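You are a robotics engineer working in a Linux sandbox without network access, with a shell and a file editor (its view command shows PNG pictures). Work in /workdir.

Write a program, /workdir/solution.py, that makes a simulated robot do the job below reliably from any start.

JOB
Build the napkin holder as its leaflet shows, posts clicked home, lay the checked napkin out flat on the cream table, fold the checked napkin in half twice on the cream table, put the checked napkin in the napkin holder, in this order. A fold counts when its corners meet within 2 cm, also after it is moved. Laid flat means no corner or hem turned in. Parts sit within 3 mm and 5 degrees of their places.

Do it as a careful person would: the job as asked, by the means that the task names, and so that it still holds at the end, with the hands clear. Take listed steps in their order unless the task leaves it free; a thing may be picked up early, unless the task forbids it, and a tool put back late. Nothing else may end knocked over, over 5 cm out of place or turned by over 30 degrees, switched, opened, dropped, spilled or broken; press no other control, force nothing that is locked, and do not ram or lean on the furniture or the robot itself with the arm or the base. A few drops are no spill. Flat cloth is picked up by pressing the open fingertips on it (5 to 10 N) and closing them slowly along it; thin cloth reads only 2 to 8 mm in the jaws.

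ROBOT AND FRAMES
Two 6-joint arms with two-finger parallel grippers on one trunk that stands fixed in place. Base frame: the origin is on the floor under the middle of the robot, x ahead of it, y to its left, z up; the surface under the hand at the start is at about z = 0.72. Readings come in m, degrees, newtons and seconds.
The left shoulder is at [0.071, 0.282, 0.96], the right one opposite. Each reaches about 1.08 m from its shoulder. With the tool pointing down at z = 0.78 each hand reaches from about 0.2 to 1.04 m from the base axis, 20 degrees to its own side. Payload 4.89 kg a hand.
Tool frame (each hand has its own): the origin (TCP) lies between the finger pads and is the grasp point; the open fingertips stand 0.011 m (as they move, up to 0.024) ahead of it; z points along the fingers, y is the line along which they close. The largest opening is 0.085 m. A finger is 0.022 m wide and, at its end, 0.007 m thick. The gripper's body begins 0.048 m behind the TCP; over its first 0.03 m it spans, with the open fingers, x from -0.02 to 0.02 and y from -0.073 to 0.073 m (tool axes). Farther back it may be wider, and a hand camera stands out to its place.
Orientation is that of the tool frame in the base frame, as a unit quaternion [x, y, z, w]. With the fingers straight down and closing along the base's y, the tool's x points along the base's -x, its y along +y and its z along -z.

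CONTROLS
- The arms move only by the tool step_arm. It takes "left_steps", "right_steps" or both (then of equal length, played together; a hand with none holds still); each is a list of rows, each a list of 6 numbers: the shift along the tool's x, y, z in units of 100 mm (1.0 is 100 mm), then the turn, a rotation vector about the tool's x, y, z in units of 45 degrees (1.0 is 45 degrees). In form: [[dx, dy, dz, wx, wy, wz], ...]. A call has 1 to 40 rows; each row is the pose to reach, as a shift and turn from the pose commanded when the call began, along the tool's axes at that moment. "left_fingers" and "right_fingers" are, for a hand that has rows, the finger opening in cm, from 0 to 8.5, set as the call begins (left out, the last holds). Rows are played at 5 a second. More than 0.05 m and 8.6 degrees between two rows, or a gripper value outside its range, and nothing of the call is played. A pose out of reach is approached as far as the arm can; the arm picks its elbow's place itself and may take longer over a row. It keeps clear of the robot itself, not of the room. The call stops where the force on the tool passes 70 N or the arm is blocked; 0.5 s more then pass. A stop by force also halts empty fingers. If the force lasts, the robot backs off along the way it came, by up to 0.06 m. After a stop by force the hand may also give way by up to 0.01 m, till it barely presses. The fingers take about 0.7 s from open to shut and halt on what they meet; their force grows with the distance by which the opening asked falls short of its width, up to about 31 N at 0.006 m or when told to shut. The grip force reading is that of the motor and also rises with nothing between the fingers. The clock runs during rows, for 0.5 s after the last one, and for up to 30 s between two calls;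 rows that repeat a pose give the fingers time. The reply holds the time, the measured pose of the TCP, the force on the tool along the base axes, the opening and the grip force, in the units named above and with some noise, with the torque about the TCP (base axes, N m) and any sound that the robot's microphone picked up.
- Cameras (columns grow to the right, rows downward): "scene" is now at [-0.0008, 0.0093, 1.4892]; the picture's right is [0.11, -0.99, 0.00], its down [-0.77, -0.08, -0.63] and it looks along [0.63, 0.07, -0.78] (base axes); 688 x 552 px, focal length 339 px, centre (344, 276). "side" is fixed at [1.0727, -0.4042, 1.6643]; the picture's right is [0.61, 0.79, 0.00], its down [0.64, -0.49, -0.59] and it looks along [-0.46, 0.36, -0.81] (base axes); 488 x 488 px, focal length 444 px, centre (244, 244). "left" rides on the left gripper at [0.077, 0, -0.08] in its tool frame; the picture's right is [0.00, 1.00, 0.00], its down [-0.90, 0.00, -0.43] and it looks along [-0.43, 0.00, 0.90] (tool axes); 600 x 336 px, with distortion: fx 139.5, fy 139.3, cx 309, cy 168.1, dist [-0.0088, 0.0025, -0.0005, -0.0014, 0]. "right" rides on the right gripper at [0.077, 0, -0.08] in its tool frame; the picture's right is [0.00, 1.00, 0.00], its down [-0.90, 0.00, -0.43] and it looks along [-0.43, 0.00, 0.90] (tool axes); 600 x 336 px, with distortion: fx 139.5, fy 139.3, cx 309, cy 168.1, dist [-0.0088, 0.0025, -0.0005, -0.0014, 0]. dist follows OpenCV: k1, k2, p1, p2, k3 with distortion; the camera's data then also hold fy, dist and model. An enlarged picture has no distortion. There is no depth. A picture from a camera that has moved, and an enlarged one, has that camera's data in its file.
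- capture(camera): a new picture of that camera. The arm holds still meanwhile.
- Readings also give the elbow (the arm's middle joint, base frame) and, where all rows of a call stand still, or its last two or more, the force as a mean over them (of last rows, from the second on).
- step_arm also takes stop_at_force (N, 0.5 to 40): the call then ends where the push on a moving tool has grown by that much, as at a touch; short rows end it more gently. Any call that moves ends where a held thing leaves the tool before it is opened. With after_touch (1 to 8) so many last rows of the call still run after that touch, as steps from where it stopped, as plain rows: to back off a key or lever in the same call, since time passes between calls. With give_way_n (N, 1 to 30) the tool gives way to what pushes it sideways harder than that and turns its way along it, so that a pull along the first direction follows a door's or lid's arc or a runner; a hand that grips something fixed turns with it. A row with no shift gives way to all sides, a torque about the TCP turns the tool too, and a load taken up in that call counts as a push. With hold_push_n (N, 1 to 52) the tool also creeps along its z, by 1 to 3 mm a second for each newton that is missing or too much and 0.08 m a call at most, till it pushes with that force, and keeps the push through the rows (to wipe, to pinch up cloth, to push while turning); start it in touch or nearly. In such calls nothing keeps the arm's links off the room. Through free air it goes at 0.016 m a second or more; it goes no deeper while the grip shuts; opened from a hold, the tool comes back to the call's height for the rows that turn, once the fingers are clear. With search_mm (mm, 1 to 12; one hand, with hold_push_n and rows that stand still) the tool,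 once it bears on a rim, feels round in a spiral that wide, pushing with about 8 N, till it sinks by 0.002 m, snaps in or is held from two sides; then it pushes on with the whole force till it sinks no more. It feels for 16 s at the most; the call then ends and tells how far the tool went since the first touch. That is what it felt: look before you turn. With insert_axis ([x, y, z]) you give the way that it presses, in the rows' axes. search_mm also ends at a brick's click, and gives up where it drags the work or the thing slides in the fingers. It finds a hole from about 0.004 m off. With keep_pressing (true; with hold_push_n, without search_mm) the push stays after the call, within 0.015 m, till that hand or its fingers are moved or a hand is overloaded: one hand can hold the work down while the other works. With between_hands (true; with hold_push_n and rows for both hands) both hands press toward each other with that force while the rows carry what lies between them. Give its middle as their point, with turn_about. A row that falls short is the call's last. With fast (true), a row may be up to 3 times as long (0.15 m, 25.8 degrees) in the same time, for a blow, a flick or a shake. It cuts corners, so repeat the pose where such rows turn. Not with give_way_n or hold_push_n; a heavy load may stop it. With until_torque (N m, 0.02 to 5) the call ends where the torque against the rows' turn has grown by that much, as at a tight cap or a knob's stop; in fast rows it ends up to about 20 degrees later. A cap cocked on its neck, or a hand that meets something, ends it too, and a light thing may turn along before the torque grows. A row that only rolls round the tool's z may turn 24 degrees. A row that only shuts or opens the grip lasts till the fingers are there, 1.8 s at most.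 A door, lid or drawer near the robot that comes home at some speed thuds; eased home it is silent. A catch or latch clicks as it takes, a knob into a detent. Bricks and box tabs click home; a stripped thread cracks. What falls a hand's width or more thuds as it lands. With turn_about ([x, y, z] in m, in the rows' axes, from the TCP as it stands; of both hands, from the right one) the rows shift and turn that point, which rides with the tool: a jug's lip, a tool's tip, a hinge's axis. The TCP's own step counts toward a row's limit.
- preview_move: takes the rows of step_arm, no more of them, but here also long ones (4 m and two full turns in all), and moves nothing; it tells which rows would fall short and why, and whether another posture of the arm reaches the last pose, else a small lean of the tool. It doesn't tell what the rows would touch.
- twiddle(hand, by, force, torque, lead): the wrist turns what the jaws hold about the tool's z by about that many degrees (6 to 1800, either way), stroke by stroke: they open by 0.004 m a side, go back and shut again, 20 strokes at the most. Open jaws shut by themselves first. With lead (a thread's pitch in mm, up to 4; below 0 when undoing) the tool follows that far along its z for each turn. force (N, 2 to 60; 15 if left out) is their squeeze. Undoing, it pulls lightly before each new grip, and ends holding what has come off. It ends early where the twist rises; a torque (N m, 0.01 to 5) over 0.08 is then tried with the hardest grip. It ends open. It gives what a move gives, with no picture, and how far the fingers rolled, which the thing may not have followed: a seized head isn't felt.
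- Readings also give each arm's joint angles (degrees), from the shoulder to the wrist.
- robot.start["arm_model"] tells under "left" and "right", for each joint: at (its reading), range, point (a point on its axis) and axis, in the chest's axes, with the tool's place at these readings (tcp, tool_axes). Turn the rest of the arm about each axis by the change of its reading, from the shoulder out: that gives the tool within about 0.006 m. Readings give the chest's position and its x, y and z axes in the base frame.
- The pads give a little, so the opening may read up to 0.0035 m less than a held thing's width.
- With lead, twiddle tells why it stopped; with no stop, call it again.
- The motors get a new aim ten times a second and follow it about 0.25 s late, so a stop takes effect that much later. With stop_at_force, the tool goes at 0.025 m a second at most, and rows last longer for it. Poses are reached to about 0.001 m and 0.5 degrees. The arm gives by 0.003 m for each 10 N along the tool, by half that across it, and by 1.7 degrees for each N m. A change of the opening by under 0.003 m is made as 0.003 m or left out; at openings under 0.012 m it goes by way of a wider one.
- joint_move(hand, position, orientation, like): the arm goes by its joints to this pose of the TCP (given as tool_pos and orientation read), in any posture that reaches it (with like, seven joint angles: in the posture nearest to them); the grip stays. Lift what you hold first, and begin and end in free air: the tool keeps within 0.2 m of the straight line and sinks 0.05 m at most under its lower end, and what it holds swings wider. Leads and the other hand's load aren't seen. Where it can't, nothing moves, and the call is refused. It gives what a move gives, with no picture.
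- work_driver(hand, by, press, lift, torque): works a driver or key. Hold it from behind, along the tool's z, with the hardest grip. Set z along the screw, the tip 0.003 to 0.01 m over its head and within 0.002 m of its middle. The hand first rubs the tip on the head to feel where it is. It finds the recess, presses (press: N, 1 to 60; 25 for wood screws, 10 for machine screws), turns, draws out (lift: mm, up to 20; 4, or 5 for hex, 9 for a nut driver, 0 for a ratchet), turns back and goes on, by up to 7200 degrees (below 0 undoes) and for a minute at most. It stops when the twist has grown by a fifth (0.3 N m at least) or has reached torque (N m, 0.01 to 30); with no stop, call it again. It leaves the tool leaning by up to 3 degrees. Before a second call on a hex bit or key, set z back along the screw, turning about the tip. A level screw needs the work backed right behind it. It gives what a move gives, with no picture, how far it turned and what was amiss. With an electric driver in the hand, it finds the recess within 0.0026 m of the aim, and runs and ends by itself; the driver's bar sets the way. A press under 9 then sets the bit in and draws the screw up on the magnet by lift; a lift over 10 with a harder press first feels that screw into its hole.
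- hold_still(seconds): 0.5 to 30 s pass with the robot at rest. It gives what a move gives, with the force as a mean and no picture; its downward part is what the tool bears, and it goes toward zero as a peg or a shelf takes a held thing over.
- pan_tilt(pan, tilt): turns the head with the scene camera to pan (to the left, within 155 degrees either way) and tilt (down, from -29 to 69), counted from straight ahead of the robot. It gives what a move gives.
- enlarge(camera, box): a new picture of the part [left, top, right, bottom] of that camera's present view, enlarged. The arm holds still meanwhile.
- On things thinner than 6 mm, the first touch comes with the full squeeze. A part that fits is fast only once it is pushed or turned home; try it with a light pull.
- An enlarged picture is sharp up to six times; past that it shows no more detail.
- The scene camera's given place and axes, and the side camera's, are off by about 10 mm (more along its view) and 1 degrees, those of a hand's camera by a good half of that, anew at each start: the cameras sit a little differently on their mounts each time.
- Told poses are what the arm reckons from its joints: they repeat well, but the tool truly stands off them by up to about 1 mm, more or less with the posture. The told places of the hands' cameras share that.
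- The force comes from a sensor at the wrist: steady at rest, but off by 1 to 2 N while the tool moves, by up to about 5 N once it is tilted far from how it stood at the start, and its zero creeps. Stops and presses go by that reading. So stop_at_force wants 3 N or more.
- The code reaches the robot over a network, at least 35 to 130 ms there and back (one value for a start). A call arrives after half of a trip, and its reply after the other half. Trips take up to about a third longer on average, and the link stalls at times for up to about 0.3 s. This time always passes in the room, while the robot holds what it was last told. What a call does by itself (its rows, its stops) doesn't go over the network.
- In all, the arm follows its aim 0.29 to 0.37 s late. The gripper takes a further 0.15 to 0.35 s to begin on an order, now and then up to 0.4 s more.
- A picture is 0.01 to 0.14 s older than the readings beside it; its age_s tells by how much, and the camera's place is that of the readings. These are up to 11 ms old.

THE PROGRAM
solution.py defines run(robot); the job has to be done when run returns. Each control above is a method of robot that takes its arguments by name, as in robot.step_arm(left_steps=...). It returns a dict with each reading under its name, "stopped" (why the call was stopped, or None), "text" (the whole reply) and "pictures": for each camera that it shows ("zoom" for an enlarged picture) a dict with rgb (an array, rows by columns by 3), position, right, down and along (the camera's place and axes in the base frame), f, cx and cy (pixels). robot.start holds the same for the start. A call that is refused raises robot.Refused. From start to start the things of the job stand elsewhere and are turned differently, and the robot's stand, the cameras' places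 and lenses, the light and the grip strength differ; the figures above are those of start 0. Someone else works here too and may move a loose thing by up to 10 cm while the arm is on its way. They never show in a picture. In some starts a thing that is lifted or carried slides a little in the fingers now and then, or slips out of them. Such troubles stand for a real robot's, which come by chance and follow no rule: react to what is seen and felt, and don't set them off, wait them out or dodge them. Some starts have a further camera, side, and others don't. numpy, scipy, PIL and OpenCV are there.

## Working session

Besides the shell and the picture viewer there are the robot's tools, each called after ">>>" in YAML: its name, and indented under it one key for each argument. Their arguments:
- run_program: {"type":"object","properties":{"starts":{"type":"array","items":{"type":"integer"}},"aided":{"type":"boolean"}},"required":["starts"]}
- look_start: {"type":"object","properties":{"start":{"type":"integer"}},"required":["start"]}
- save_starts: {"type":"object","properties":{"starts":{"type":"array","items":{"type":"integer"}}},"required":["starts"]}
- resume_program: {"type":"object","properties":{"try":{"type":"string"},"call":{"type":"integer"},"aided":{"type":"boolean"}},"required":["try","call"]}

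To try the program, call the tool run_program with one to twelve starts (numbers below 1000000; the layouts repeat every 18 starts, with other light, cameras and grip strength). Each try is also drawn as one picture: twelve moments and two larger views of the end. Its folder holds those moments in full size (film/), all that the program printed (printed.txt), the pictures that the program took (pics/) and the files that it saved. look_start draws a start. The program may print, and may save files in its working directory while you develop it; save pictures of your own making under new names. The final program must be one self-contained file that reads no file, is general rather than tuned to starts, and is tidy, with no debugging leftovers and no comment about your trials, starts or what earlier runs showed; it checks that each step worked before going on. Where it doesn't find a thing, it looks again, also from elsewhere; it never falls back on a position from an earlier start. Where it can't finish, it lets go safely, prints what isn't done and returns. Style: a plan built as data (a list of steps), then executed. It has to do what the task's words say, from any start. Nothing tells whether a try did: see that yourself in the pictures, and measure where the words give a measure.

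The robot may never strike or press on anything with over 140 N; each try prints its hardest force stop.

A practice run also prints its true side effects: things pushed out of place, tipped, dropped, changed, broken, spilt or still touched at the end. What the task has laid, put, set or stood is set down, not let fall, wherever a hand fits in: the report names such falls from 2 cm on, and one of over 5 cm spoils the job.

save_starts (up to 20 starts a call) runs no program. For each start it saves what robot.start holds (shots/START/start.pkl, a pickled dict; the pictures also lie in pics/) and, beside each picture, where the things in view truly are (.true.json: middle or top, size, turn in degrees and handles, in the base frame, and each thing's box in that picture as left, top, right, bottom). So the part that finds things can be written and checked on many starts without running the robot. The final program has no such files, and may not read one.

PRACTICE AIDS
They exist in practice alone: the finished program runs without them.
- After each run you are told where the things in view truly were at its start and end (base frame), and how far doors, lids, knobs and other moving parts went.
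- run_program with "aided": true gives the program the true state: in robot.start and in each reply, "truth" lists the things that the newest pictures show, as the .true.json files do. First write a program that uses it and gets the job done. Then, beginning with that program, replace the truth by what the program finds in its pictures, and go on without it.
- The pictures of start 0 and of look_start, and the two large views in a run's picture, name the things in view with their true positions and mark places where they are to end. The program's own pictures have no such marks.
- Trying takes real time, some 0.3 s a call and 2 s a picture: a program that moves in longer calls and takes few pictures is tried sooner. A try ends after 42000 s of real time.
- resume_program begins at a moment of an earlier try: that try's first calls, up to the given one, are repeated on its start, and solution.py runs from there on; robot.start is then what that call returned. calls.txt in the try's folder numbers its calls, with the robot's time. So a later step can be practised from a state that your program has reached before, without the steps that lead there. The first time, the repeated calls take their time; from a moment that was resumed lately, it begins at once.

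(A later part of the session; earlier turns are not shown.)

View /workdir/tmp/scenes0.png

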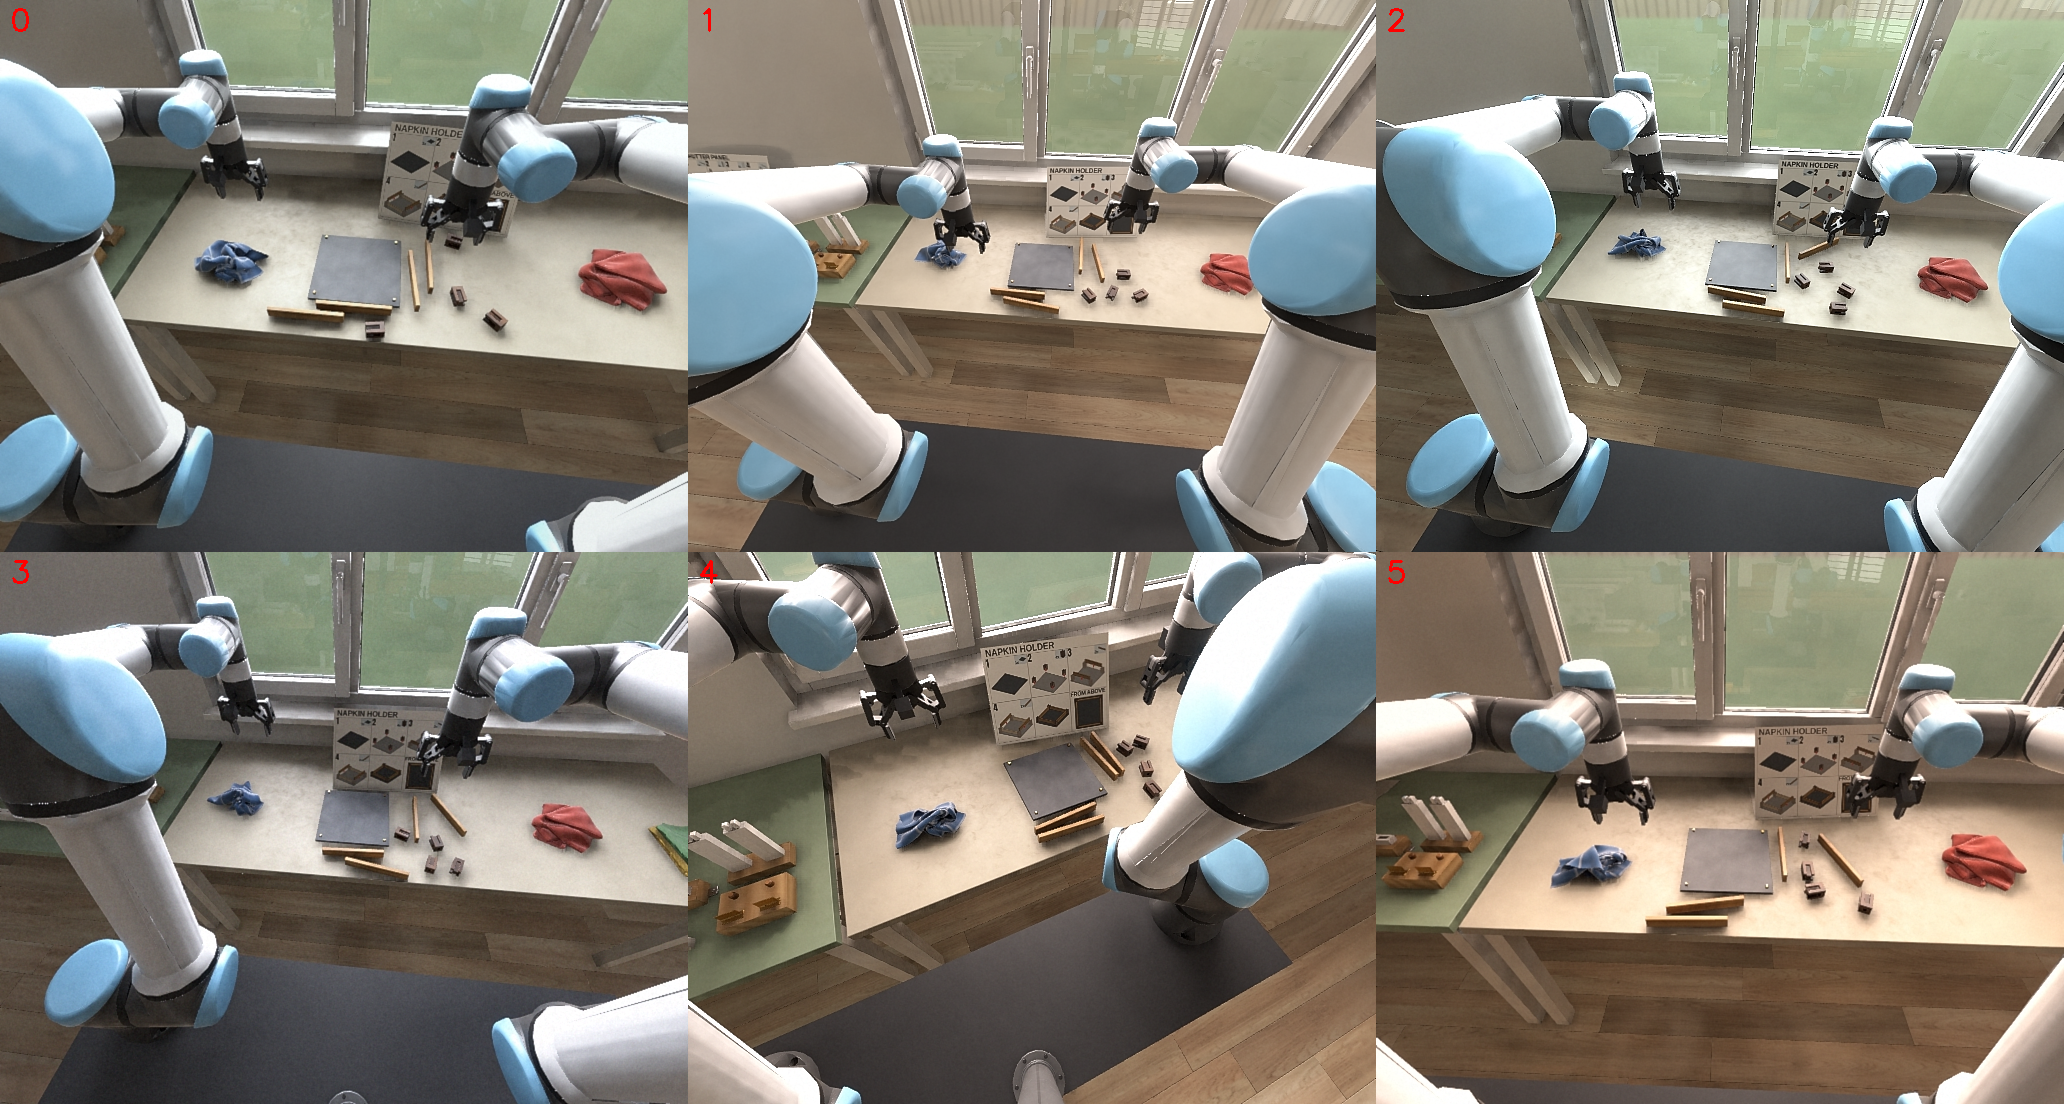

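View /workdir/tmp/scenes1.png

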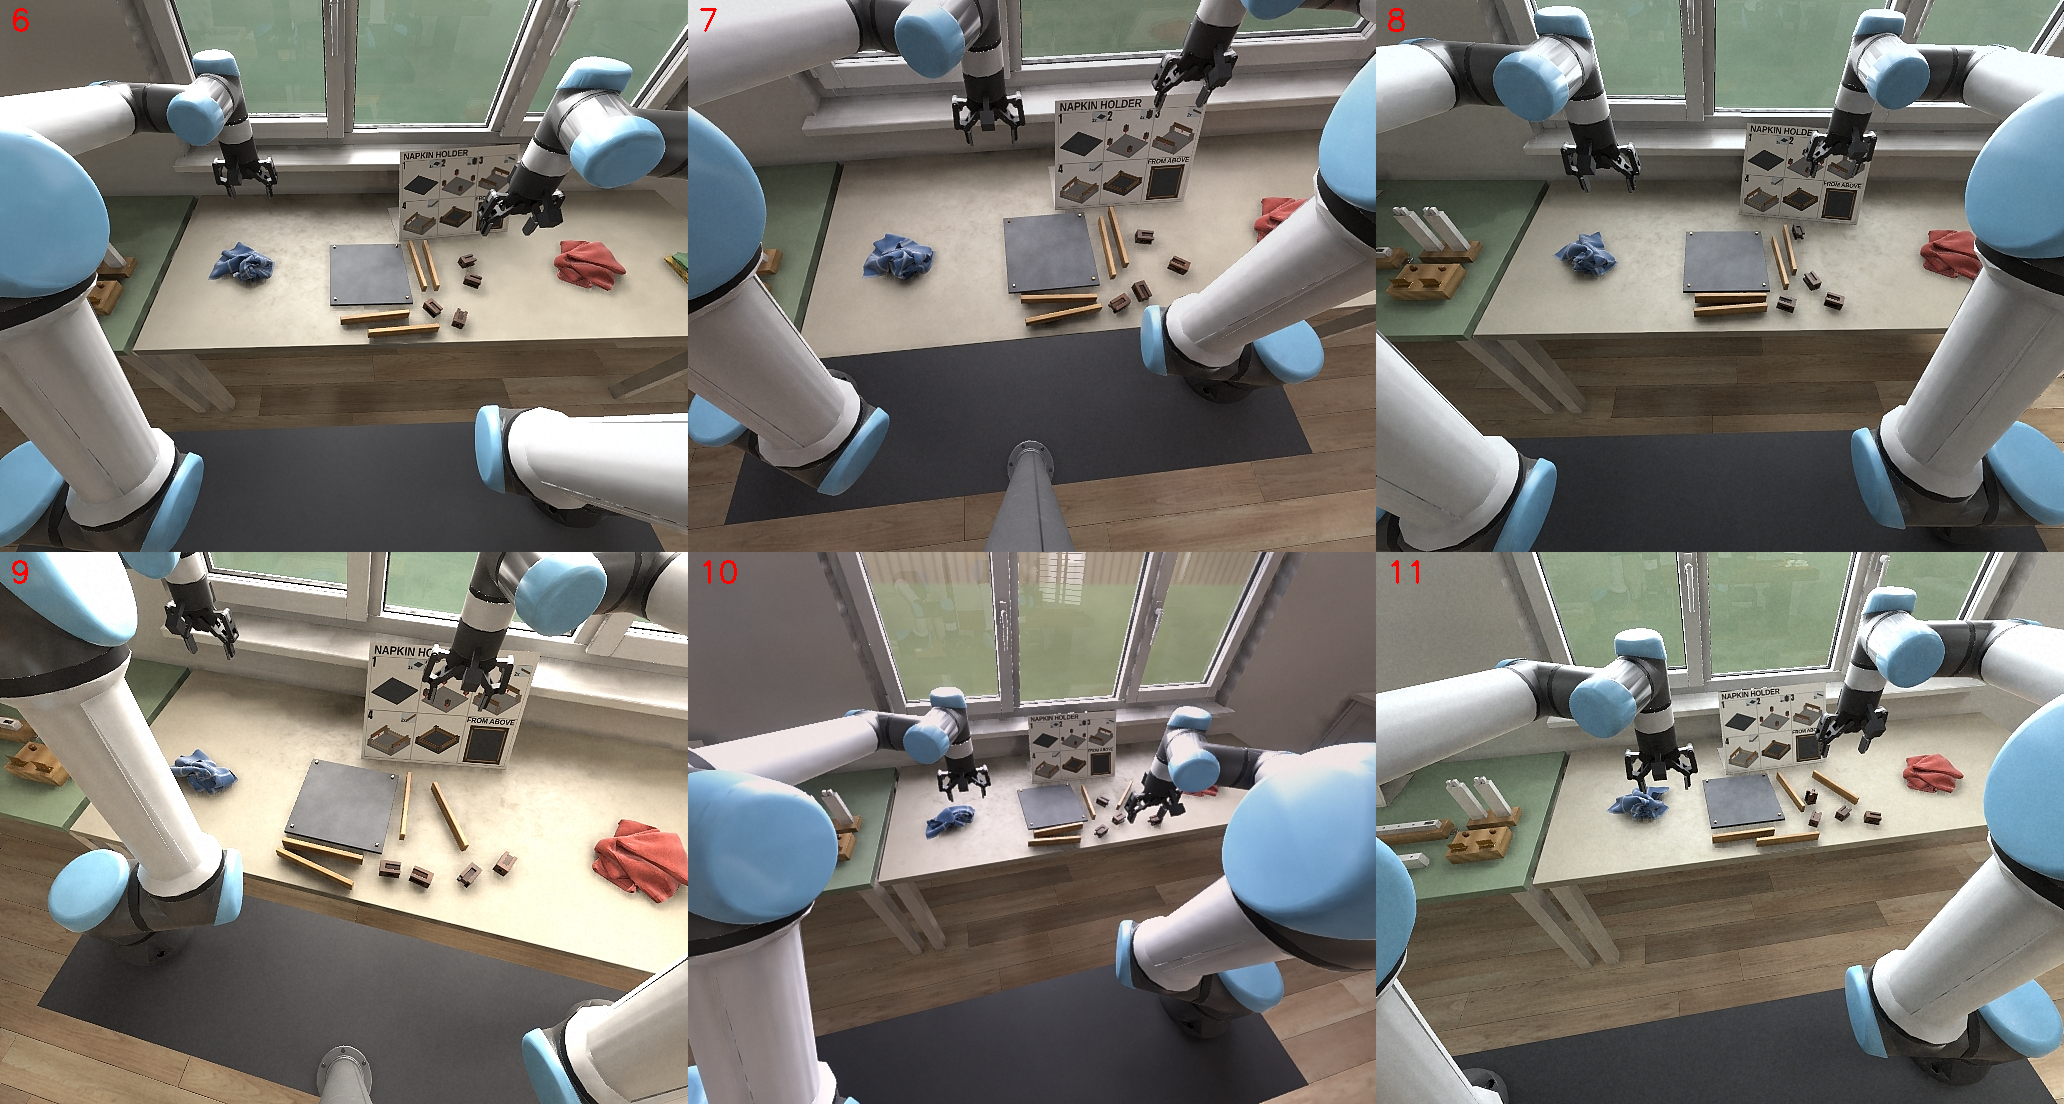

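View /workdir/tmp/scenes2.png

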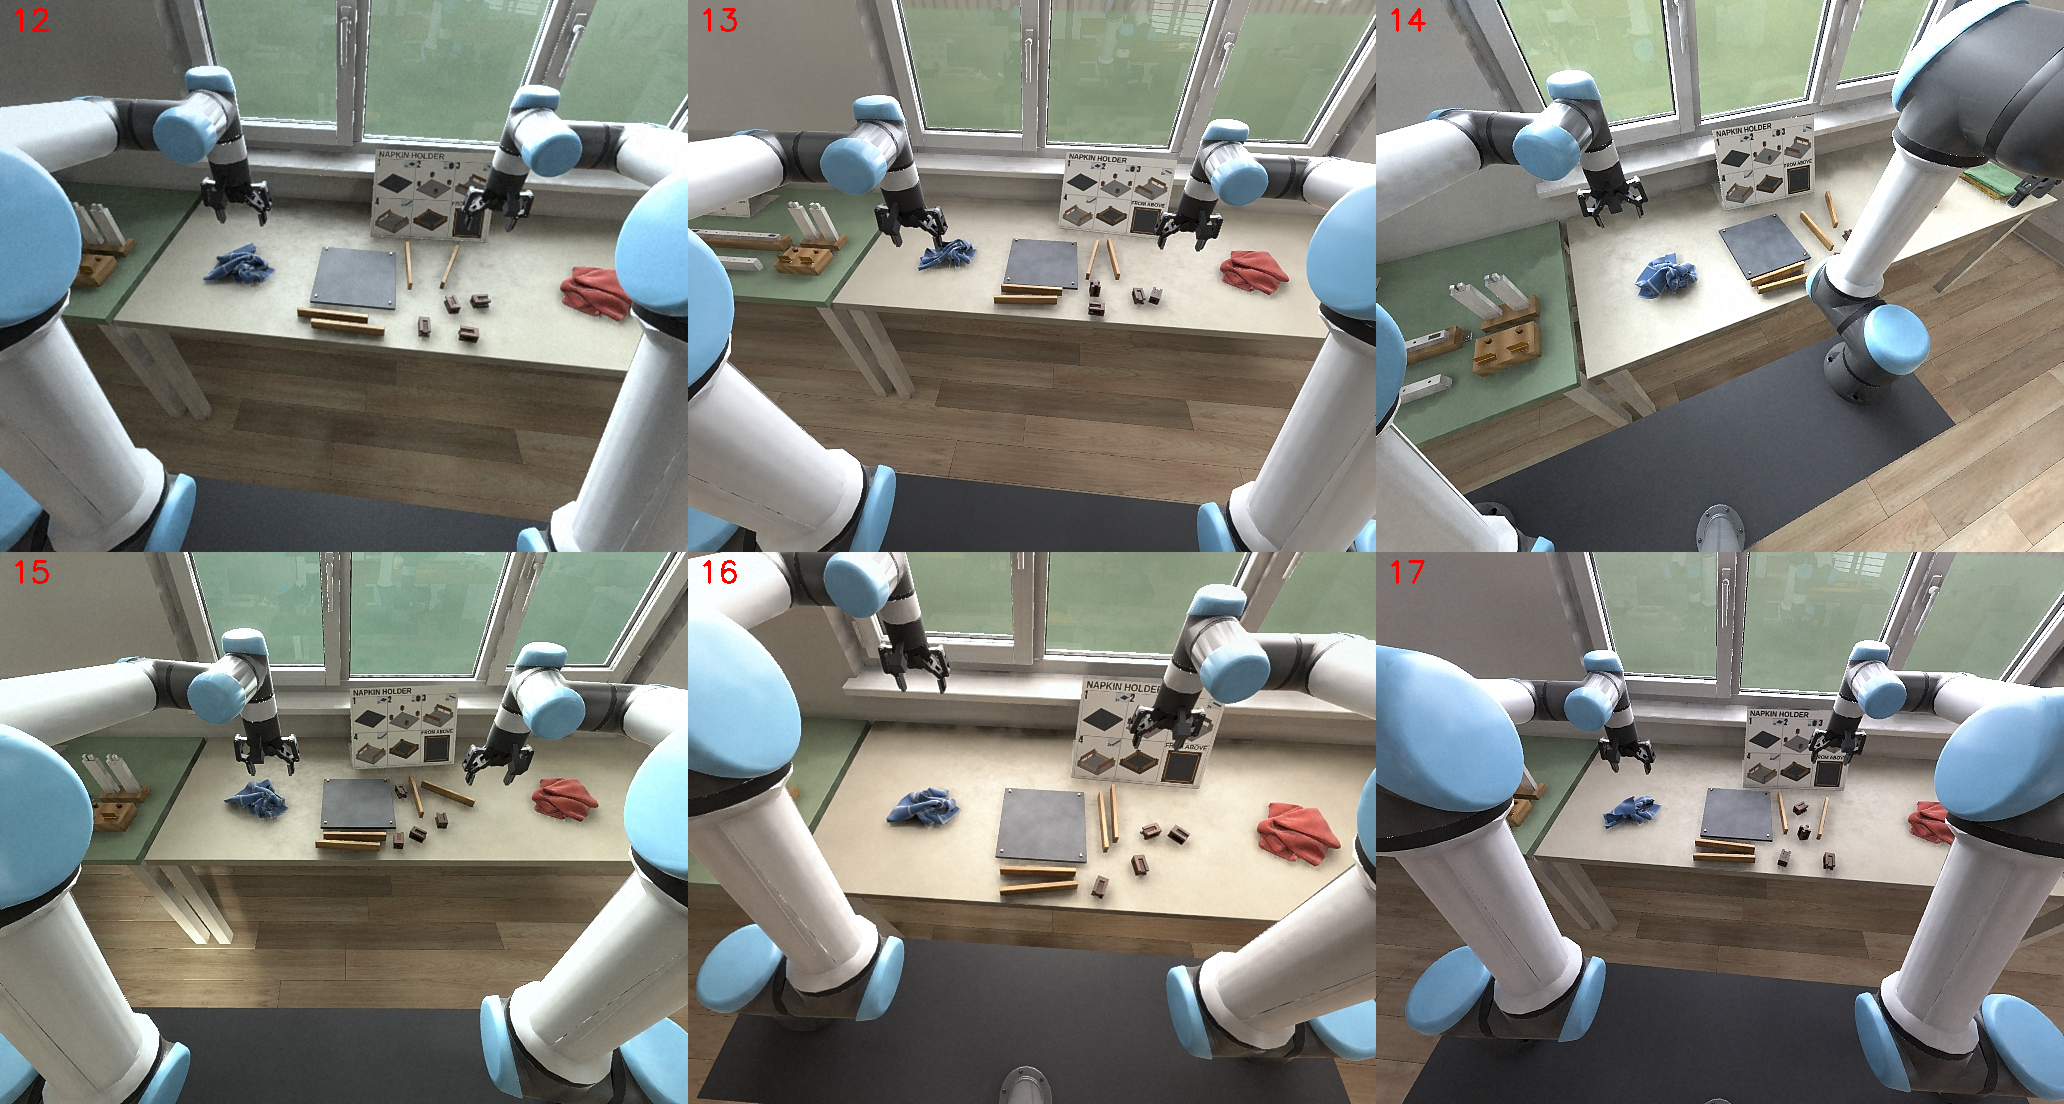

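```bash
cd /workdir; python3 -c "
import json,pickle,glob
for i in range(18):
    s=pickle.load(open(f'shots/{i}/start.pkl','rb'))
    print('==',i, s['left_tool_pos'], s['right_tool_pos'], s['head pan, tilt'], s['pictures']['scene']['position'], s['pictures']['scene']['f'], s['pictures']['left']['f'], s['pictures']['right']['f'],list(s['pictures']))
    seen=set()
    for f in sorted(glob.glob(f'shots/{i}/pics/*.true.json')):
        for t in json.load(open(f))['things']:
            t.pop('box',None)
            k=json.dumps(t)
            if k in seen: continue
            seen.add(k)
    for k in sorted(seen):
        t=json.loads(k)
        if t['name']=='checked napkin': print('  nap',t['centre'],t['own_corners'],t['lies_open'],t['top_z'])
        else: print('  ',t['name'][:14],t.get('centre',t.get('top')),t['size'] if i<1 or t['name'] not in ('oak slat','grooved post') else '',t.get('yaw'),t.get('tilt',''))
" | head -150
```

```text
== 0 [0.6601, 0.336, 0.9814] [0.5375, -0.1566, 0.9994] [6.2, 50.9] [-8.0000e-04  9.3000e-03  1.4892e+00] 338.8 139.5 139.5 ['scene', 'right', 'left', 'side']
  nap [0.646, 0.419, 0.742] [[0.589, 0.449, 0.721], [0.632, 0.322, 0.725], [0.679, 0.314, 0.747], [0.668, 0.551, 0.721]] 0.24 0.787
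   cream table [0.785, -0.27, 0.72] [1.95, 0.68] -90.0 
   grooved post [0.461, -0.015, 0.735] [0.03, 0.03, 0.048] 156.0 90
   grooved post [0.522, -0.323, 0.735] [0.03, 0.03, 0.048] 99.0 90
   grooved post [0.59, -0.237, 0.735] [0.03, 0.03, 0.048] -113.0 90
   grooved post [0.803, -0.245, 0.735] [0.03, 0.03, 0.048] -52.0 90
   napkin holder [0.671, 0.046, 0.73] [0.254, 0.254, 0.021] 89.0 0
   napkin holder [0.671, 0.046, 0.732] [0.204, 0.204] 89.0 
   oak slat [0.489, 0.169, 0.736] [0.203, 0.012, 0.032] 90.0 0
   oak slat [0.523, 0.045, 0.736] [0.203, 0.012, 0.032] -90.0 0
   oak slat [0.637, -0.116, 0.736] [0.203, 0.012, 0.032] 5.0 0
   oak slat [0.701, -0.163, 0.736] [0.203, 0.012, 0.032] 0.0 0
== 1 [0.5713, 0.2609, 0.9916] [0.692, -0.207, 1.0022] [5.9, 46.7] [0.0038 0.0094 1.4958] 265.9 139.5 139.5 ['scene', 'right', 'left', 'side']
  nap [0.812, 0.461, 0.741] [[0.74, 0.455, 0.721], [0.833, 0.373, 0.721], [0.902, 0.505, 0.745], [0.774, 0.589, 0.722]] 0.23 0.794
   cream table [0.885, -0.27, 0.72] [1.95, 0.68] -90.0 
   grooved post [0.637, -0.134, 0.735]  92.0 90
   grooved post [0.653, -0.322, 0.735]  -180.0 90
   grooved post [0.658, -0.221, 0.735]  -149.0 90
   grooved post [0.756, -0.276, 0.735]  151.0 90
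   napkin holder  [1.089, -0.161, 0.853] [0.42, 0.193, 0.265] -85.0 0
   napkin holder [0.79, 0.045, 0.73] [0.254, 0.254, 0.021] -90.0 0
   napkin holder [0.79, 0.045, 0.732] [0.204, 0.204] -90.0 
   oak slat [0.575, 0.074, 0.736]  81.0 0
   oak slat [0.624, 0.128, 0.736]  -92.0 0
   oak slat [0.815, -0.181, 0.736]  6.0 0
   oak slat [0.854, -0.114, 0.736]  -4.0 0
== 2 [0.6724, 0.2886, 1.0688] [0.6562, -0.2358, 1.0066] [6.5, 44.8] [0.0056 0.0105 1.4988] 299.4 139.5 139.5 ['scene', 'right', 'left', 'side']
  nap [0.893, 0.466, 0.739] [[0.841, 0.461, 0.738], [0.896, 0.364, 0.723], [0.904, 0.504, 0.756], [0.843, 0.587, 0.721]] 0.22 0.779
   cream table [0.935, -0.27, 0.72] [1.95, 0.68] -90.0 
   grooved post [0.656, -0.28, 0.735]  -30.0 90
   grooved post [0.741, -0.319, 0.735]  112.0 90
   grooved post [0.768, -0.171, 0.735]  94.0 90
   grooved post [0.853, -0.263, 0.735]  158.0 90
   napkin holder [0.84, 0.045, 0.73] [0.254, 0.254, 0.021] -90.0 0
   napkin holder [0.84, 0.045, 0.732] [0.204, 0.204] -90.0 
   oak slat [0.618, -0.005, 0.736]  -94.0 0
   oak slat [0.673, 0.055, 0.736]  -97.0 0
   oak slat [0.863, -0.12, 0.736]  0.0 0
   oak slat [0.962, -0.248, 0.736]  127.0 0
== 3 [0.7007, 0.3511, 1.0518] [0.5345, -0.1696, 1.0747] [5.5, 50.0] [3.0000e-04 8.3000e-03 1.4906e+00] 273.0 139.5 139.5 ['scene', 'right', 'left', 'side']
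  nap [0.726, 0.487, 0.744] [[0.68, 0.533, 0.721], [0.73, 0.402, 0.727], [0.808, 0.537, 0.731], [0.717, 0.624, 0.721]] 0.21 0.797
   cream table [0.785, -0.27, 0.72] [1.95, 0.68] -90.0 
   grooved post [0.498, -0.293, 0.735]  -146.0 90
   grooved post [0.499, -0.213, 0.735]  42.0 90
   grooved post [0.585, -0.239, 0.735]  72.0 90
   grooved post [0.613, -0.126, 0.735]  -56.0 90
   napkin holder [0.69, 0.045, 0.73] [0.254, 0.254, 0.021] -90.0 0
   napkin holder [0.69, 0.045, 0.732] [0.204, 0.204] -90.0 
   oak slat [0.467, -0.04, 0.736]  -101.0 0
   oak slat [0.52, 0.038, 0.736]  -88.0 0
   oak slat [0.69, -0.176, 0.736]  -1.0 0
   oak slat [0.723, -0.295, 0.736]  -153.0 0
== 4 [0.5598, -0.0047, 1.0643] [0.4488, -0.5478, 1.0624] [-23.5, 56.6] [-0.0139 -0.0315  1.481 ] 311.6 139.5 139.5 ['scene', 'right', 'left', 'side']
  nap [0.578, 0.047, 0.739] [[0.524, 0.048, 0.728], [0.571, -0.053, 0.723], [0.582, 0.127, 0.744], [0.543, 0.164, 0.721]] 0.19 0.78
   cream table [0.685, -0.67, 0.72] [1.95, 0.68] -90.0 
   grooved post [0.418, -0.613, 0.735]  -121.0 90
   grooved post [0.5, -0.647, 0.735]  38.0 90
   grooved post [0.608, -0.634, 0.735]  73.0 90
   grooved post [0.614, -0.704, 0.735]  95.0 90
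   napkin holder [0.59, -0.355, 0.73] [0.254, 0.254, 0.021] -90.0 0
   napkin holder [0.59, -0.355, 0.732] [0.204, 0.204] -90.0 
   oak slat [0.388, -0.315, 0.736]  -93.0 0
   oak slat [0.427, -0.317, 0.736]  -87.0 0
   oak slat [0.605, -0.526, 0.736]  5.0 0
   oak slat [0.613, -0.565, 0.736]  0.0 0
== 5 [0.5616, 0.2134, 1.0267] [0.6231, -0.3268, 1.0071] [2.3, 41.0] [0.0096 0.0039 1.5049] 350.0 139.5 139.5 ['scene', 'right', 'left', 'side']
  nap [0.696, 0.369, 0.741] [[0.641, 0.382, 0.738], [0.721, 0.276, 0.722], [0.649, 0.333, 0.761], [0.615, 0.483, 0.721]] 0.19 0.78
   cream table [0.835, -0.32, 0.72] [1.95, 0.68] -90.0 
   grooved post [0.587, -0.37, 0.735]  37.0 90
   grooved post [0.621, -0.243, 0.735]  160.0 90
   grooved post [0.692, -0.234, 0.735]  -124.0 90
   grooved post [0.82, -0.245, 0.735]  -137.0 90
   napkin holder [0.74, -0.005, 0.73] [0.254, 0.254, 0.021] -90.0 0
   napkin holder [0.74, -0.005, 0.732] [0.204, 0.204] -90.0 
   oak slat [0.513, 0.091, 0.736]  92.0 0
   oak slat [0.565, 0.049, 0.736]  100.0 0
   oak slat [0.741, -0.333, 0.736]  24.0 0
   oak slat [0.76, -0.168, 0.736]  -1.0 0
== 6 [0.67, 0.217, 1.0198] [0.4767, -0.3599, 1.0612] [-2.1, 51.6] [-1.3000e-03 -3.1000e-03  1.4881e+00] 296.9 139.5 139.5 ['scene', 'right', 'left', 'side']
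  nap [0.677, 0.296, 0.739] [[0.61, 0.307, 0.721], [0.7, 0.212, 0.721], [0.733, 0.374, 0.738], [0.628, 0.42, 0.721]] 0.23 0.783
   cream table [0.735, -0.42, 0.72] [1.95, 0.68] -90.0 
   grooved post [0.452, -0.356, 0.735]  29.0 90
   grooved post [0.491, -0.285, 0.735]  -89.0 90
   grooved post [0.592, -0.437, 0.735]  -60.0 90
   grooved post [0.675, -0.445, 0.735]  -15.0 90
   napkin holder [0.64, -0.105, 0.73] [0.254, 0.254, 0.021] -90.0 0
   napkin holder [0.64, -0.105, 0.732] [0.204, 0.204] -90.0 
   oak slat [0.417, -0.185, 0.736]  -86.0 0
   oak slat [0.463, -0.109, 0.736]  -85.0 0
   oak slat [0.662, -0.269, 0.736]  4.0 0
   oak slat [0.663, -0.315, 0.736]  0.0 0
== 7 [0.5597, 0.0226, 1.0233] [0.5726, -0.3881, 1.0743] [-5.9, 63.2] [-0.0167 -0.0071  1.4726] 298.5 139.5 139.5 ['scene', 'right', 'left', 'side']
  nap [0.447, 0.315, 0.741] [[0.399, 0.328, 0.722], [0.473, 0.229, 0.721], [0.461, 0.373, 0.746], [0.404, 0.431, 0.722]] 0.21 0.79
   cream table [0.535, -0.42, 0.72] [1.95, 0.68] -90.0 
   grooved post [0.252, -0.271, 0.735]  173.0 90
   grooved post [0.281, -0.339, 0.735]  -110.0 90
   grooved post [0.349, -0.465, 0.735]  113.0 90
   grooved post [0.453, -0.394, 0.735]  -45.0 90
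   napkin holder  [0.684, -0.355, 0.853] [0.42, 0.193, 0.265] -91.0 0
   napkin holder [0.44, -0.105, 0.73] [0.254, 0.254, 0.021] -90.0 0
   napkin holder [0.44, -0.105, 0.732] [0.204, 0.204] -90.0 
   oak slat [0.234, -0.118, 0.736]  96.0 0
   oak slat [0.28, -0.111, 0.736]  -94.0 0
   oak slat [0.431, -0.274, 0.736]  -1.0 0
   oak slat [0.463, -0.315, 0.736]  0.0 0
== 8 [0.5925, 0.2095, 1.0661] [0.6632, -0.2967, 1.0571] [-0.4, 50.5] [ 2.0000e-04 -6.0000e-04  1.4898e+00] 326.3 139.5 139.5 ['scene', 'right', 'left', 'side']
  nap [0.7, 0.368, 0.74] [[0.651, 0.407, 0.721], [0.686, 0.28, 0.721], [0.783, 0.414, 0.75], [0.718, 0.492, 0.721]] 0.21 0.791
   cream table [0.785, -0.37, 0.72] [1.95, 0.68] -90.0 
   grooved post [0.513, -0.221, 0.735]  125.0 90
   grooved post [0.52, -0.358, 0.735]  124.0 90
   grooved post [0.595, -0.31, 0.735]  78.0 90
   grooved post [0.81, -0.308, 0.735]  -119.0 90
   napkin holder  [0.981, -0.334, 0.853] [0.42, 0.193, 0.265] -98.0 0
   napkin holder [0.69, -0.055, 0.73] [0.254, 0.254, 0.021] -90.0 0
   napkin holder [0.69, -0.055, 0.732] [0.204, 0.204] -90.0 
   oak slat [0.493, -0.062, 0.736]  -86.0 0
   oak slat [0.535, -0.064, 0.736]  -90.0 0
   oak slat [0.672, -0.223, 0.736]  3.0 0
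   oak slat [0.727, -0.263, 0.736]  -1.0 0
== 9 [0.6263, 0.4948, 1.0181] [0.5575, -0.0582, 1.0459] [15.0, 58.5] [-0.0124  0.0197  1.4784] 339.9 139.5 139.5 ['scene', 'right', 'left', 'side']
  nap [0.484, 0.549, 0.739] [[0.437, 0.563, 0.731], [0.495, 0.455, 0.724], [0.521, 0.632, 0.739], [0.471, 0.677, 0.721]] 0.17 0.78
   cream table [0.585, -0.17, 0.72] [1.95, 0.68] -90.0 
   grooved post [0.323, -0.083, 0.735]  136.0 90
   grooved post [0.325, -0.008, 0.735]  -26.0 90
   grooved post [0.356, -0.192, 0.735]  -154.0 90
   grooved post [0.407, -0.273, 0.735]  31.0 90
   napkin holder  [0.784, -0.056, 0.853] [0.42, 0.193, 0.265] -81.0 0
   napkin holder [0.49, 0.145, 0.73] [0.254, 0.254, 0.021] -90.0 0
   napkin holder [0.49, 0.145, 0.732] [0.204, 0.204] -90.0 
   oak slat [0.282, 0.166, 0.736]  -102.0 0
   oak slat [0.331, 0.16, 0.736]  90.0 0
   oak slat [0.513, -0.129, 0.736]  29.0 0
   oak slat [0.518, -0.016, 0.736]  4.0 0
== 10 [0.6549, 0.0245, 0.9802] [0.4657, -0.4665, 0.9778] [-12.1, 46.5] [ 0.0024 -0.019   1.4959] 265.9 139.5 139.5 ['scene', 'right', 'left', 'side']
  nap [0.83, 0.104, 0.741] [[0.788, 0.104, 0.735], [0.884, 0.021, 0.722], [0.775, 0.104, 0.765], [0.743, 0.212, 0.721]] 0.16 0.776
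   cream table [0.935, -0.62, 0.72] [1.95, 0.68] -90.0 
   grooved post [0.64, -0.457, 0.735]  176.0 90
   grooved post [0.655, -0.703, 0.735]  157.0 90
   grooved post [0.691, -0.556, 0.735]  -12.0 90
   grooved post [0.809, -0.534, 0.735]  -86.0 90
   napkin holder [0.84, -0.305, 0.732] [0.204, 0.204] -90.0 
   oak slat [0.626, -0.261, 0.736]  -96.0 0
   oak slat [0.68, -0.293, 0.736]  -88.0 0
   oak slat [0.819, -0.468, 0.736]  -6.0 0
   oak slat [0.829, -0.65, 0.736]  -43.0 0
== 11 [0.5593, 0.0335, 1.0494] [0.579, -0.3792, 1.0826] [-8.7, 47.5] [ 0.0024 -0.0135  1.4945] 316.7 139.5 139.5 ['scene', 'right', 'left', 'side']
  nap [0.856, 0.144, 0.743] [[0.797, 0.176, 0.723], [0.845, 0.055, 0.723], [0.957, 0.051, 0.721], [0.863, 0.279, 0.721]] 0.25 0.8
   cream table [0.935, -0.52, 0.72] [1.95, 0.68] -90.0 
   grooved post [0.665, -0.618, 0.735]  -56.0 90
```

```bash
cd /workdir; python3 -c "
import json,pickle,glob
for i in range(11,18):
    s=pickle.load(open(f'shots/{i}/start.pkl','rb'))
    print('==',i, s['left_tool_pos'], s['right_tool_pos'], s['head pan, tilt'], s['pictures']['scene']['position'], s['pictures']['scene']['f'], s['pictures']['left']['f'], s['pictures']['right']['f'],list(s['pictures']))
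    seen=set()
    for f in sorted(glob.glob(f'shots/{i}/pics/*.true.json')):
        for t in json.load(open(f))['things']:
            t.pop('box',None)
            k=json.dumps(t)
            if k in seen: continue
            seen.add(k)
    for k in sorted(seen):
        t=json.loads(k)
        if t['name']=='checked napkin': print('  nap',t['centre'],t['own_corners'],t['lies_open'],t['top_z'])
        else: print('  ',t['name'][:14],t.get('centre',t.get('top')),t.get('yaw'),t.get('tilt',''))
"
cat > solution.py <<'EOF'
import numpy as np
from scipy.spatial.transform import Rotation as R

def run(robot):
    import time
    t0=time.time()
    r=robot.enlarge(camera='scene',box=[370,110,530,240])
    print(r['text'])
    print({k:v for k,v in r['pictures']['zoom'].items() if k!='rgb'}, r['pictures']['zoom']['rgb'].shape)
    r=robot.step_arm(right_steps=[[0.4*i/2,-0.45*i,0,0,0,0] for i in range(1,8)])
    print(r['text'], list(r['pictures']))
    r=robot.enlarge(camera='scene',box=[370,110,530,240])
    r=robot.enlarge(camera='scene',box=[380,115,455,175])
    r=robot.enlarge(camera='scene',box=[445,120,530,185])
    r=robot.enlarge(camera='scene',box=[375,170,455,230])
    r=robot.enlarge(camera='scene',box=[445,175,525,240])
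    r=robot.enlarge(camera='scene',box=[430,270,520,340])
    r=robot.enlarge(camera='scene',box=[290,220,420,345])
    r=robot.enlarge(camera='scene',box=[185,225,280,300])
    r=robot.enlarge(camera='left',box=[290,85,410,185])
    print({k:v for k,v in r['pictures']['zoom'].items() if k!='rgb'}, r['pictures']['zoom']['rgb'].shape)
    print(r['text'])
    print(time.time()-t0)
EOF
```

```text
== 11 [0.5593, 0.0335, 1.0494] [0.579, -0.3792, 1.0826] [-8.7, 47.5] [ 0.0024 -0.0135  1.4945] 316.7 139.5 139.5 ['scene', 'right', 'left', 'side']
  nap [0.856, 0.144, 0.743] [[0.797, 0.176, 0.723], [0.845, 0.055, 0.723], [0.957, 0.051, 0.721], [0.863, 0.279, 0.721]] 0.25 0.8
   cream table [0.935, -0.52, 0.72] -90.0 
   grooved post [0.665, -0.618, 0.735] -56.0 90
   grooved post [0.692, -0.428, 0.735] 23.0 90
   grooved post [0.702, -0.53, 0.735] 2.0 90
   grooved post [0.791, -0.447, 0.744] -85.0 0
   napkin holder [0.84, -0.205, 0.732] -90.0 
   oak slat [0.62, -0.31, 0.736] -91.0 0
   oak slat [0.658, -0.175, 0.736] -89.0 0
   oak slat [0.838, -0.555, 0.736] -152.0 0
   oak slat [0.843, -0.386, 0.736] 10.0 0
== 12 [0.6189, 0.2999, 1.0421] [0.7105, -0.2722, 1.012] [6.2, 45.6] [0.0049 0.0099 1.4974] 344.3 139.5 139.5 ['scene', 'right', 'left', 'side']
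  nap [0.781, 0.406, 0.74] [[0.71, 0.413, 0.721], [0.793, 0.307, 0.722], [0.918, 0.425, 0.721], [0.73, 0.524, 0.721]] 0.25 0.786
   cream table [0.885, -0.27, 0.72] -90.0 
   grooved post [0.593, -0.279, 0.735] 143.0 90
   grooved post [0.604, -0.161, 0.735] -122.0 90
   grooved post [0.696, -0.247, 0.735] 72.0 90
   grooved post [0.72, -0.332, 0.735] -21.0 90
   napkin holder  [1.109, -0.195, 0.853] -87.0 0
   napkin holder [0.79, 0.045, 0.73] -90.0 0
   napkin holder [0.79, 0.045, 0.732] -90.0 
   oak slat [0.576, 0.049, 0.736] -91.0 0
   oak slat [0.612, 0.096, 0.736] -91.0 0
   oak slat [0.854, -0.122, 0.736] -178.0 0
   oak slat [0.864, -0.258, 0.736] 160.0 0
== 13 [0.562, 0.3198, 1.0494] [0.6836, -0.3149, 0.9934] [5.1, 43.3] [0.0073 0.0083 1.5012] 321.4 139.5 139.5 ['scene', 'right', 'left', 'side']
  nap [0.894, 0.387, 0.741] [[0.839, 0.386, 0.723], [0.945, 0.301, 0.722], [0.872, 0.421, 0.758], [0.827, 0.497, 0.721]] 0.17 0.788
   cream table [0.985, -0.27, 0.72] -90.0 
   grooved post [0.674, -0.138, 0.735] 145.0 90
   grooved post [0.742, -0.278, 0.735] -118.0 90
   grooved post [0.748, -0.334, 0.735] 35.0 90
   grooved post [0.754, -0.136, 0.744] -85.0 0
   napkin holder [0.89, 0.045, 0.732] -90.0 
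   oak slat [0.691, 0.088, 0.736] -86.0 0
   oak slat [0.737, 0.072, 0.736] -90.0 0
   oak slat [0.916, -0.137, 0.736] 167.0 0
   oak slat [0.927, -0.212, 0.736] -176.0 0
== 14 [0.5606, -0.0049, 1.0318] [0.2078, -0.9148, 1.0731] [-22.5, 52.4] [-0.008  -0.0323  1.4862] 284.8 139.5 139.5 ['scene', 'right', 'left', 'side']
  nap [0.57, -0.096, 0.745] [[0.505, -0.086, 0.723], [0.595, -0.186, 0.726], [0.684, -0.106, 0.721], [0.544, 0.03, 0.722]] 0.24 0.798
   cream table [0.685, -0.77, 0.72] -90.0 
   grooved post [0.382, -0.745, 0.735] 87.0 90
   grooved post [0.414, -0.668, 0.735] -66.0 90
   grooved post [0.49, -0.771, 0.735] 56.0 90
   grooved post [0.495, -0.866, 0.735] -134.0 90
   napkin holder [0.59, -0.455, 0.732] -90.0 
   oak slat [0.396, -0.439, 0.736] -95.0 0
   oak slat [0.44, -0.432, 0.736] -89.0 0
   oak slat [0.568, -0.67, 0.736] -180.0 0
   oak slat [0.652, -0.802, 0.736] -26.0 0
   shutter rail [0.625, 0.36, 0.816] -90.0 0
== 15 [0.6297, 0.1711, 1.0292] [0.6167, -0.3635, 1.0106] [-0.6, 46.3] [ 4.7000e-03 -1.0000e-03  1.4964e+00] 312.1 139.5 139.5 ['scene', 'right', 'left', 'side']
  nap [0.839, 0.286, 0.74] [[0.771, 0.317, 0.721], [0.813, 0.192, 0.723], [0.917, 0.322, 0.749], [0.857, 0.408, 0.721]] 0.25 0.794
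   cream table [0.935, -0.37, 0.72] -90.0 
   grooved post [0.654, -0.182, 0.735] 52.0 90
   grooved post [0.678, -0.247, 0.735] -67.0 90
   grooved post [0.742, -0.337, 0.735] 57.0 90
   grooved post [0.891, -0.218, 0.735] -108.0 90
   napkin holder [0.84, -0.055, 0.73] -90.0 0
   napkin holder [0.84, -0.055, 0.732] -90.0 
   oak slat [0.631, -0.018, 0.736] -94.0 0
   oak slat [0.669, -0.042, 0.736] -91.0 0
   oak slat [0.866, -0.268, 0.736] 3.0 0
   oak slat [0.879, -0.385, 0.736] 56.0 0
== 16 [0.6703, 0.2988, 1.069] [0.579, -0.2551, 1.0116] [3.6, 56.5] [-0.0073  0.0049  1.4811] 315.3 139.5 139.5 ['scene', 'right', 'left', 'side']
  nap [0.569, 0.338, 0.741] [[0.517, 0.345, 0.734], [0.577, 0.25, 0.722], [0.649, 0.351, 0.721], [0.518, 0.461, 0.721]] 0.2 0.784
   cream table [0.635, -0.32, 0.72] -90.0 
   grooved post [0.34, -0.163, 0.735] -143.0 90
   grooved post [0.412, -0.275, 0.735] -113.0 90
   grooved post [0.519, -0.401, 0.735] -72.0 90
   grooved post [0.526, -0.322, 0.735] 172.0 90
   napkin holder  [0.821, -0.305, 0.853] -93.0 0
   napkin holder [0.54, -0.005, 0.73] -90.0 0
   napkin holder [0.54, -0.005, 0.732] -90.0 
   oak slat [0.326, -0.004, 0.736] -81.0 0
   oak slat [0.374, 0.002, 0.736] -88.0 0
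   oak slat [0.554, -0.183, 0.736] 1.0 0
   oak slat [0.588, -0.219, 0.736] -2.0 0
== 17 [0.638, 0.3148, 0.9833] [0.7152, -0.2625, 1.0019] [4.5, 48.8] [0.0018 0.0069 1.4924] 280.9 139.5 139.5 ['scene', 'right', 'left', 'side']
  nap [0.707, 0.383, 0.74] [[0.657, 0.366, 0.732], [0.755, 0.291, 0.722], [0.669, 0.362, 0.759], [0.631, 0.48, 0.721]] 0.17 0.787
   cream table [0.835, -0.32, 0.72] -90.0 
   grooved post [0.54, -0.166, 0.735] 39.0 90
   grooved post [0.541, -0.312, 0.735] -130.0 90
   grooved post [0.649, -0.24, 0.744] -77.0 0
   grooved post [0.778, -0.244, 0.735] 4.0 90
   napkin holder  [0.999, -0.226, 0.853] -87.0 0
   napkin holder [0.74, -0.005, 0.73] -90.0 0
   napkin holder [0.74, -0.005, 0.732] -90.0 
   oak slat [0.522, 0.031, 0.736] -88.0 0
   oak slat [0.572, 0.032, 0.736] -93.0 0
   oak slat [0.737, -0.322, 0.736] 163.0 0
   oak slat [0.754, -0.173, 0.736] 4.0 0
```

>>> run_program:
  starts: [0]
  aided: true

```text
start 0: the program ran to its end; ended at 4 s after 11 calls; force stops 0; side effects: none; picture: runs/002_start0/film.png
truly, at the start (base frame, m): oak slat middle [0.523, 0.045, 0.736], turned -90.0 degrees; oak slat middle [0.489, 0.169, 0.736], turned 90.0 degrees; oak slat middle [0.637, -0.116, 0.736], turned 5.0 degrees; oak slat middle [0.701, -0.163, 0.736], turned 0.0 degrees; grooved post middle [0.59, -0.237, 0.735], turned -113.0 degrees; grooved post middle [0.461, -0.015, 0.735], turned 156.0 degrees; grooved post middle [0.803, -0.245, 0.735], turned -52.0 degrees; grooved post middle [0.522, -0.323, 0.735], turned 99.0 degrees; checked napkin middle [0.646, 0.419, 0.742], its own corners [[0.589, 0.449, 0.721], [0.632, 0.322, 0.725], [0.679, 0.314, 0.747], [0.668, 0.551, 0.721]], 24% lying open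; cream table top [0.785, -0.27, 0.72], turned -90.0 degrees; napkin holder top [0.671, 0.046, 0.732], turned 89.0 degrees; napkin holder middle [0.671, 0.046, 0.73], turned 89.0 degrees
truly, at the end (base frame, m): oak slat middle [0.523, 0.045, 0.736], turned -90.0 degrees; oak slat middle [0.489, 0.169, 0.736], turned 90.0 degrees; oak slat middle [0.637, -0.116, 0.736], turned 5.0 degrees; oak slat middle [0.701, -0.163, 0.736], turned 0.0 degrees; grooved post middle [0.59, -0.237, 0.735], turned -113.0 degrees; grooved post middle [0.461, -0.015, 0.735], turned 156.0 degrees; grooved post middle [0.803, -0.245, 0.735], turned -52.0 degrees; grooved post middle [0.522, -0.323, 0.735], turned 99.0 degrees; checked napkin middle [0.646, 0.419, 0.742], its own corners [[0.589, 0.449, 0.721], [0.632, 0.322, 0.725], [0.679, 0.314, 0.747], [0.668, 0.551, 0.721]], 24% lying open; cream table top [0.785, -0.27, 0.72], turned -90.0 degrees; napkin holder top [0.671, 0.046, 0.732], turned 89.0 degrees; napkin holder middle [0.671, 0.046, 0.73], turned 89.0 degrees
4.25 times; it has an f, cx and cy of its own
{'position': array([-8.0000e-04,  9.3000e-03,  1.4892e+00]), 'right': array([ 0.1084, -0.9941,  0.    ]), 'down': array([-0.7715, -0.0841, -0.6307]), 'along': array([ 0.627 ,  0.0684, -0.776 ]), 'f': 1438.7, 'cx': -106.1, 'cy': 704.9, 'age_s': 0.124} (552, 688, 3)
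t: 2.4
left_tool_pos: [0.6602, 0.3358, 0.9815]
left_orientation: [0.0, 1.0, 0.0, 0.001]
left_ft_force: [0.2, 0.4, -0.6]
left_wrist_torque: [-0.06, 0.02, -0.01]
left_opening: 0.0853
left_gripper_force: 0.1
left_joint angles: [-4.8, 17.2, 0.0, 94.1, 111.4, 90.0, -4.8]
left_elbow: [0.1858, 0.4239, 1.3659]
right_tool_pos: [0.3974, -0.4718, 0.9992]
right_orientation: [0.0, 1.0, 0.001, 0.0]
right_ft_force: [0.0, 0.4, -0.3]
right_wrist_torque: [-0.07, -0.03, 0.0]
right_opening: 0.0853
right_gripper_force: 0.1
right_joint angles: [-31.9, -22.4, 0.0, 128.9, 106.5, 89.9, -31.9]
right_elbow: [-0.0739, -0.328, 1.353]
right joints allow a turn about the tool's z of: [200.0, -140.0]
chest position: [0.0, 0.0, 0.9601]
chest axes: [[1.0, -0.0001, 0.0], [0.0001, 1.0, 0.0], [0.0, 0.0, 1.0]]
head pan, tilt: [6.2, 50.9] []
{'position': array([0.5838, 0.3355, 1.0615]), 'right': array([-3.e-04,  1.e+00,  2.e-04]), 'down': array([9.021e-01, 3.000e-04, 4.316e-01]), 'along': array([ 4.316e-01,  3.000e-04, -9.021e-01]), 'f': 459.3, 'cx': 163.4, 'cy': 275.6, 'age_s': 0.116} (332, 600, 3)
3.29 times; it has an f, cx and cy of its own
7.052029609680176
```

```bash
cd /workdir; ls -R runs/002_start0; cat runs/002_start0/calls.txt; cd runs/002_start0/pics; python3 -c "
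import cv2,glob,numpy as np
fs=sorted(glob.glob('*zoom*.png'))
print(fs)
ims=[cv2.imread(f) for f in fs]
for f,i in zip(fs,ims): print(f,i.shape)
def pad(i):
    o=np.zeros((552,688,3),np.uint8); o[:i.shape[0],:i.shape[1]]=i; return o
ims=[pad(i) for i in ims]
cv2.imwrite('/workdir/tmp/a.png',np.vstack([np.hstack(ims[2:4]),np.hstack(ims[4:6])]))
cv2.imwrite('/workdir/tmp/b.png',np.vstack([np.hstack(ims[6:8]),np.hstack(ims[8:10])]))
"
```

```text
runs/002_start0:
calls.txt
film
film.png
pics
printed.txt
solution.py

runs/002_start0/film:
00_0s.png
01_0s.png
02_0s.png
03_0s.png
04_0s.png
05_0s.png
06_4s.png
07_4s.png
08_4s.png
09_4s.png
10_4s.png
11_4s.png

runs/002_start0/pics:
000_left.json
000_left.png
000_right.json
000_right.png
000_scene.json
000_scene.png
000_side.json
000_side.png
001_zoom.json
001_zoom.png
003_zoom.json
003_zoom.png
004_zoom.json
004_zoom.png
005_zoom.json
005_zoom.png
006_zoom.json
006_zoom.png
007_zoom.json
007_zoom.png
008_zoom.json
008_zoom.png
009_zoom.json
009_zoom.png
010_zoom.json
010_zoom.png
011_zoom.json
011_zoom.png
1 0.1 s enlarge
2 2.4 s step_arm
3 2.5 s enlarge
4 2.6 s enlarge
5 2.8 s enlarge
6 2.9 s enlarge
7 3.0 s enlarge
8 3.1 s enlarge
9 3.3 s enlarge
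10 3.4 s enlarge
11 3.5 s enlarge
['001_zoom.png', '003_zoom.png', '004_zoom.png', '005_zoom.png', '006_zoom.png', '007_zoom.png', '008_zoom.png', '009_zoom.png', '010_zoom.png', '011_zoom.png']
001_zoom.png (552, 688, 3)
003_zoom.png (552, 688, 3)
004_zoom.png (552, 688, 3)
005_zoom.png (552, 688, 3)
006_zoom.png (552, 688, 3)
007_zoom.png (552, 688, 3)
008_zoom.png (552, 688, 3)
009_zoom.png (552, 688, 3)
010_zoom.png (552, 688, 3)
011_zoom.png (332, 600, 3)
```

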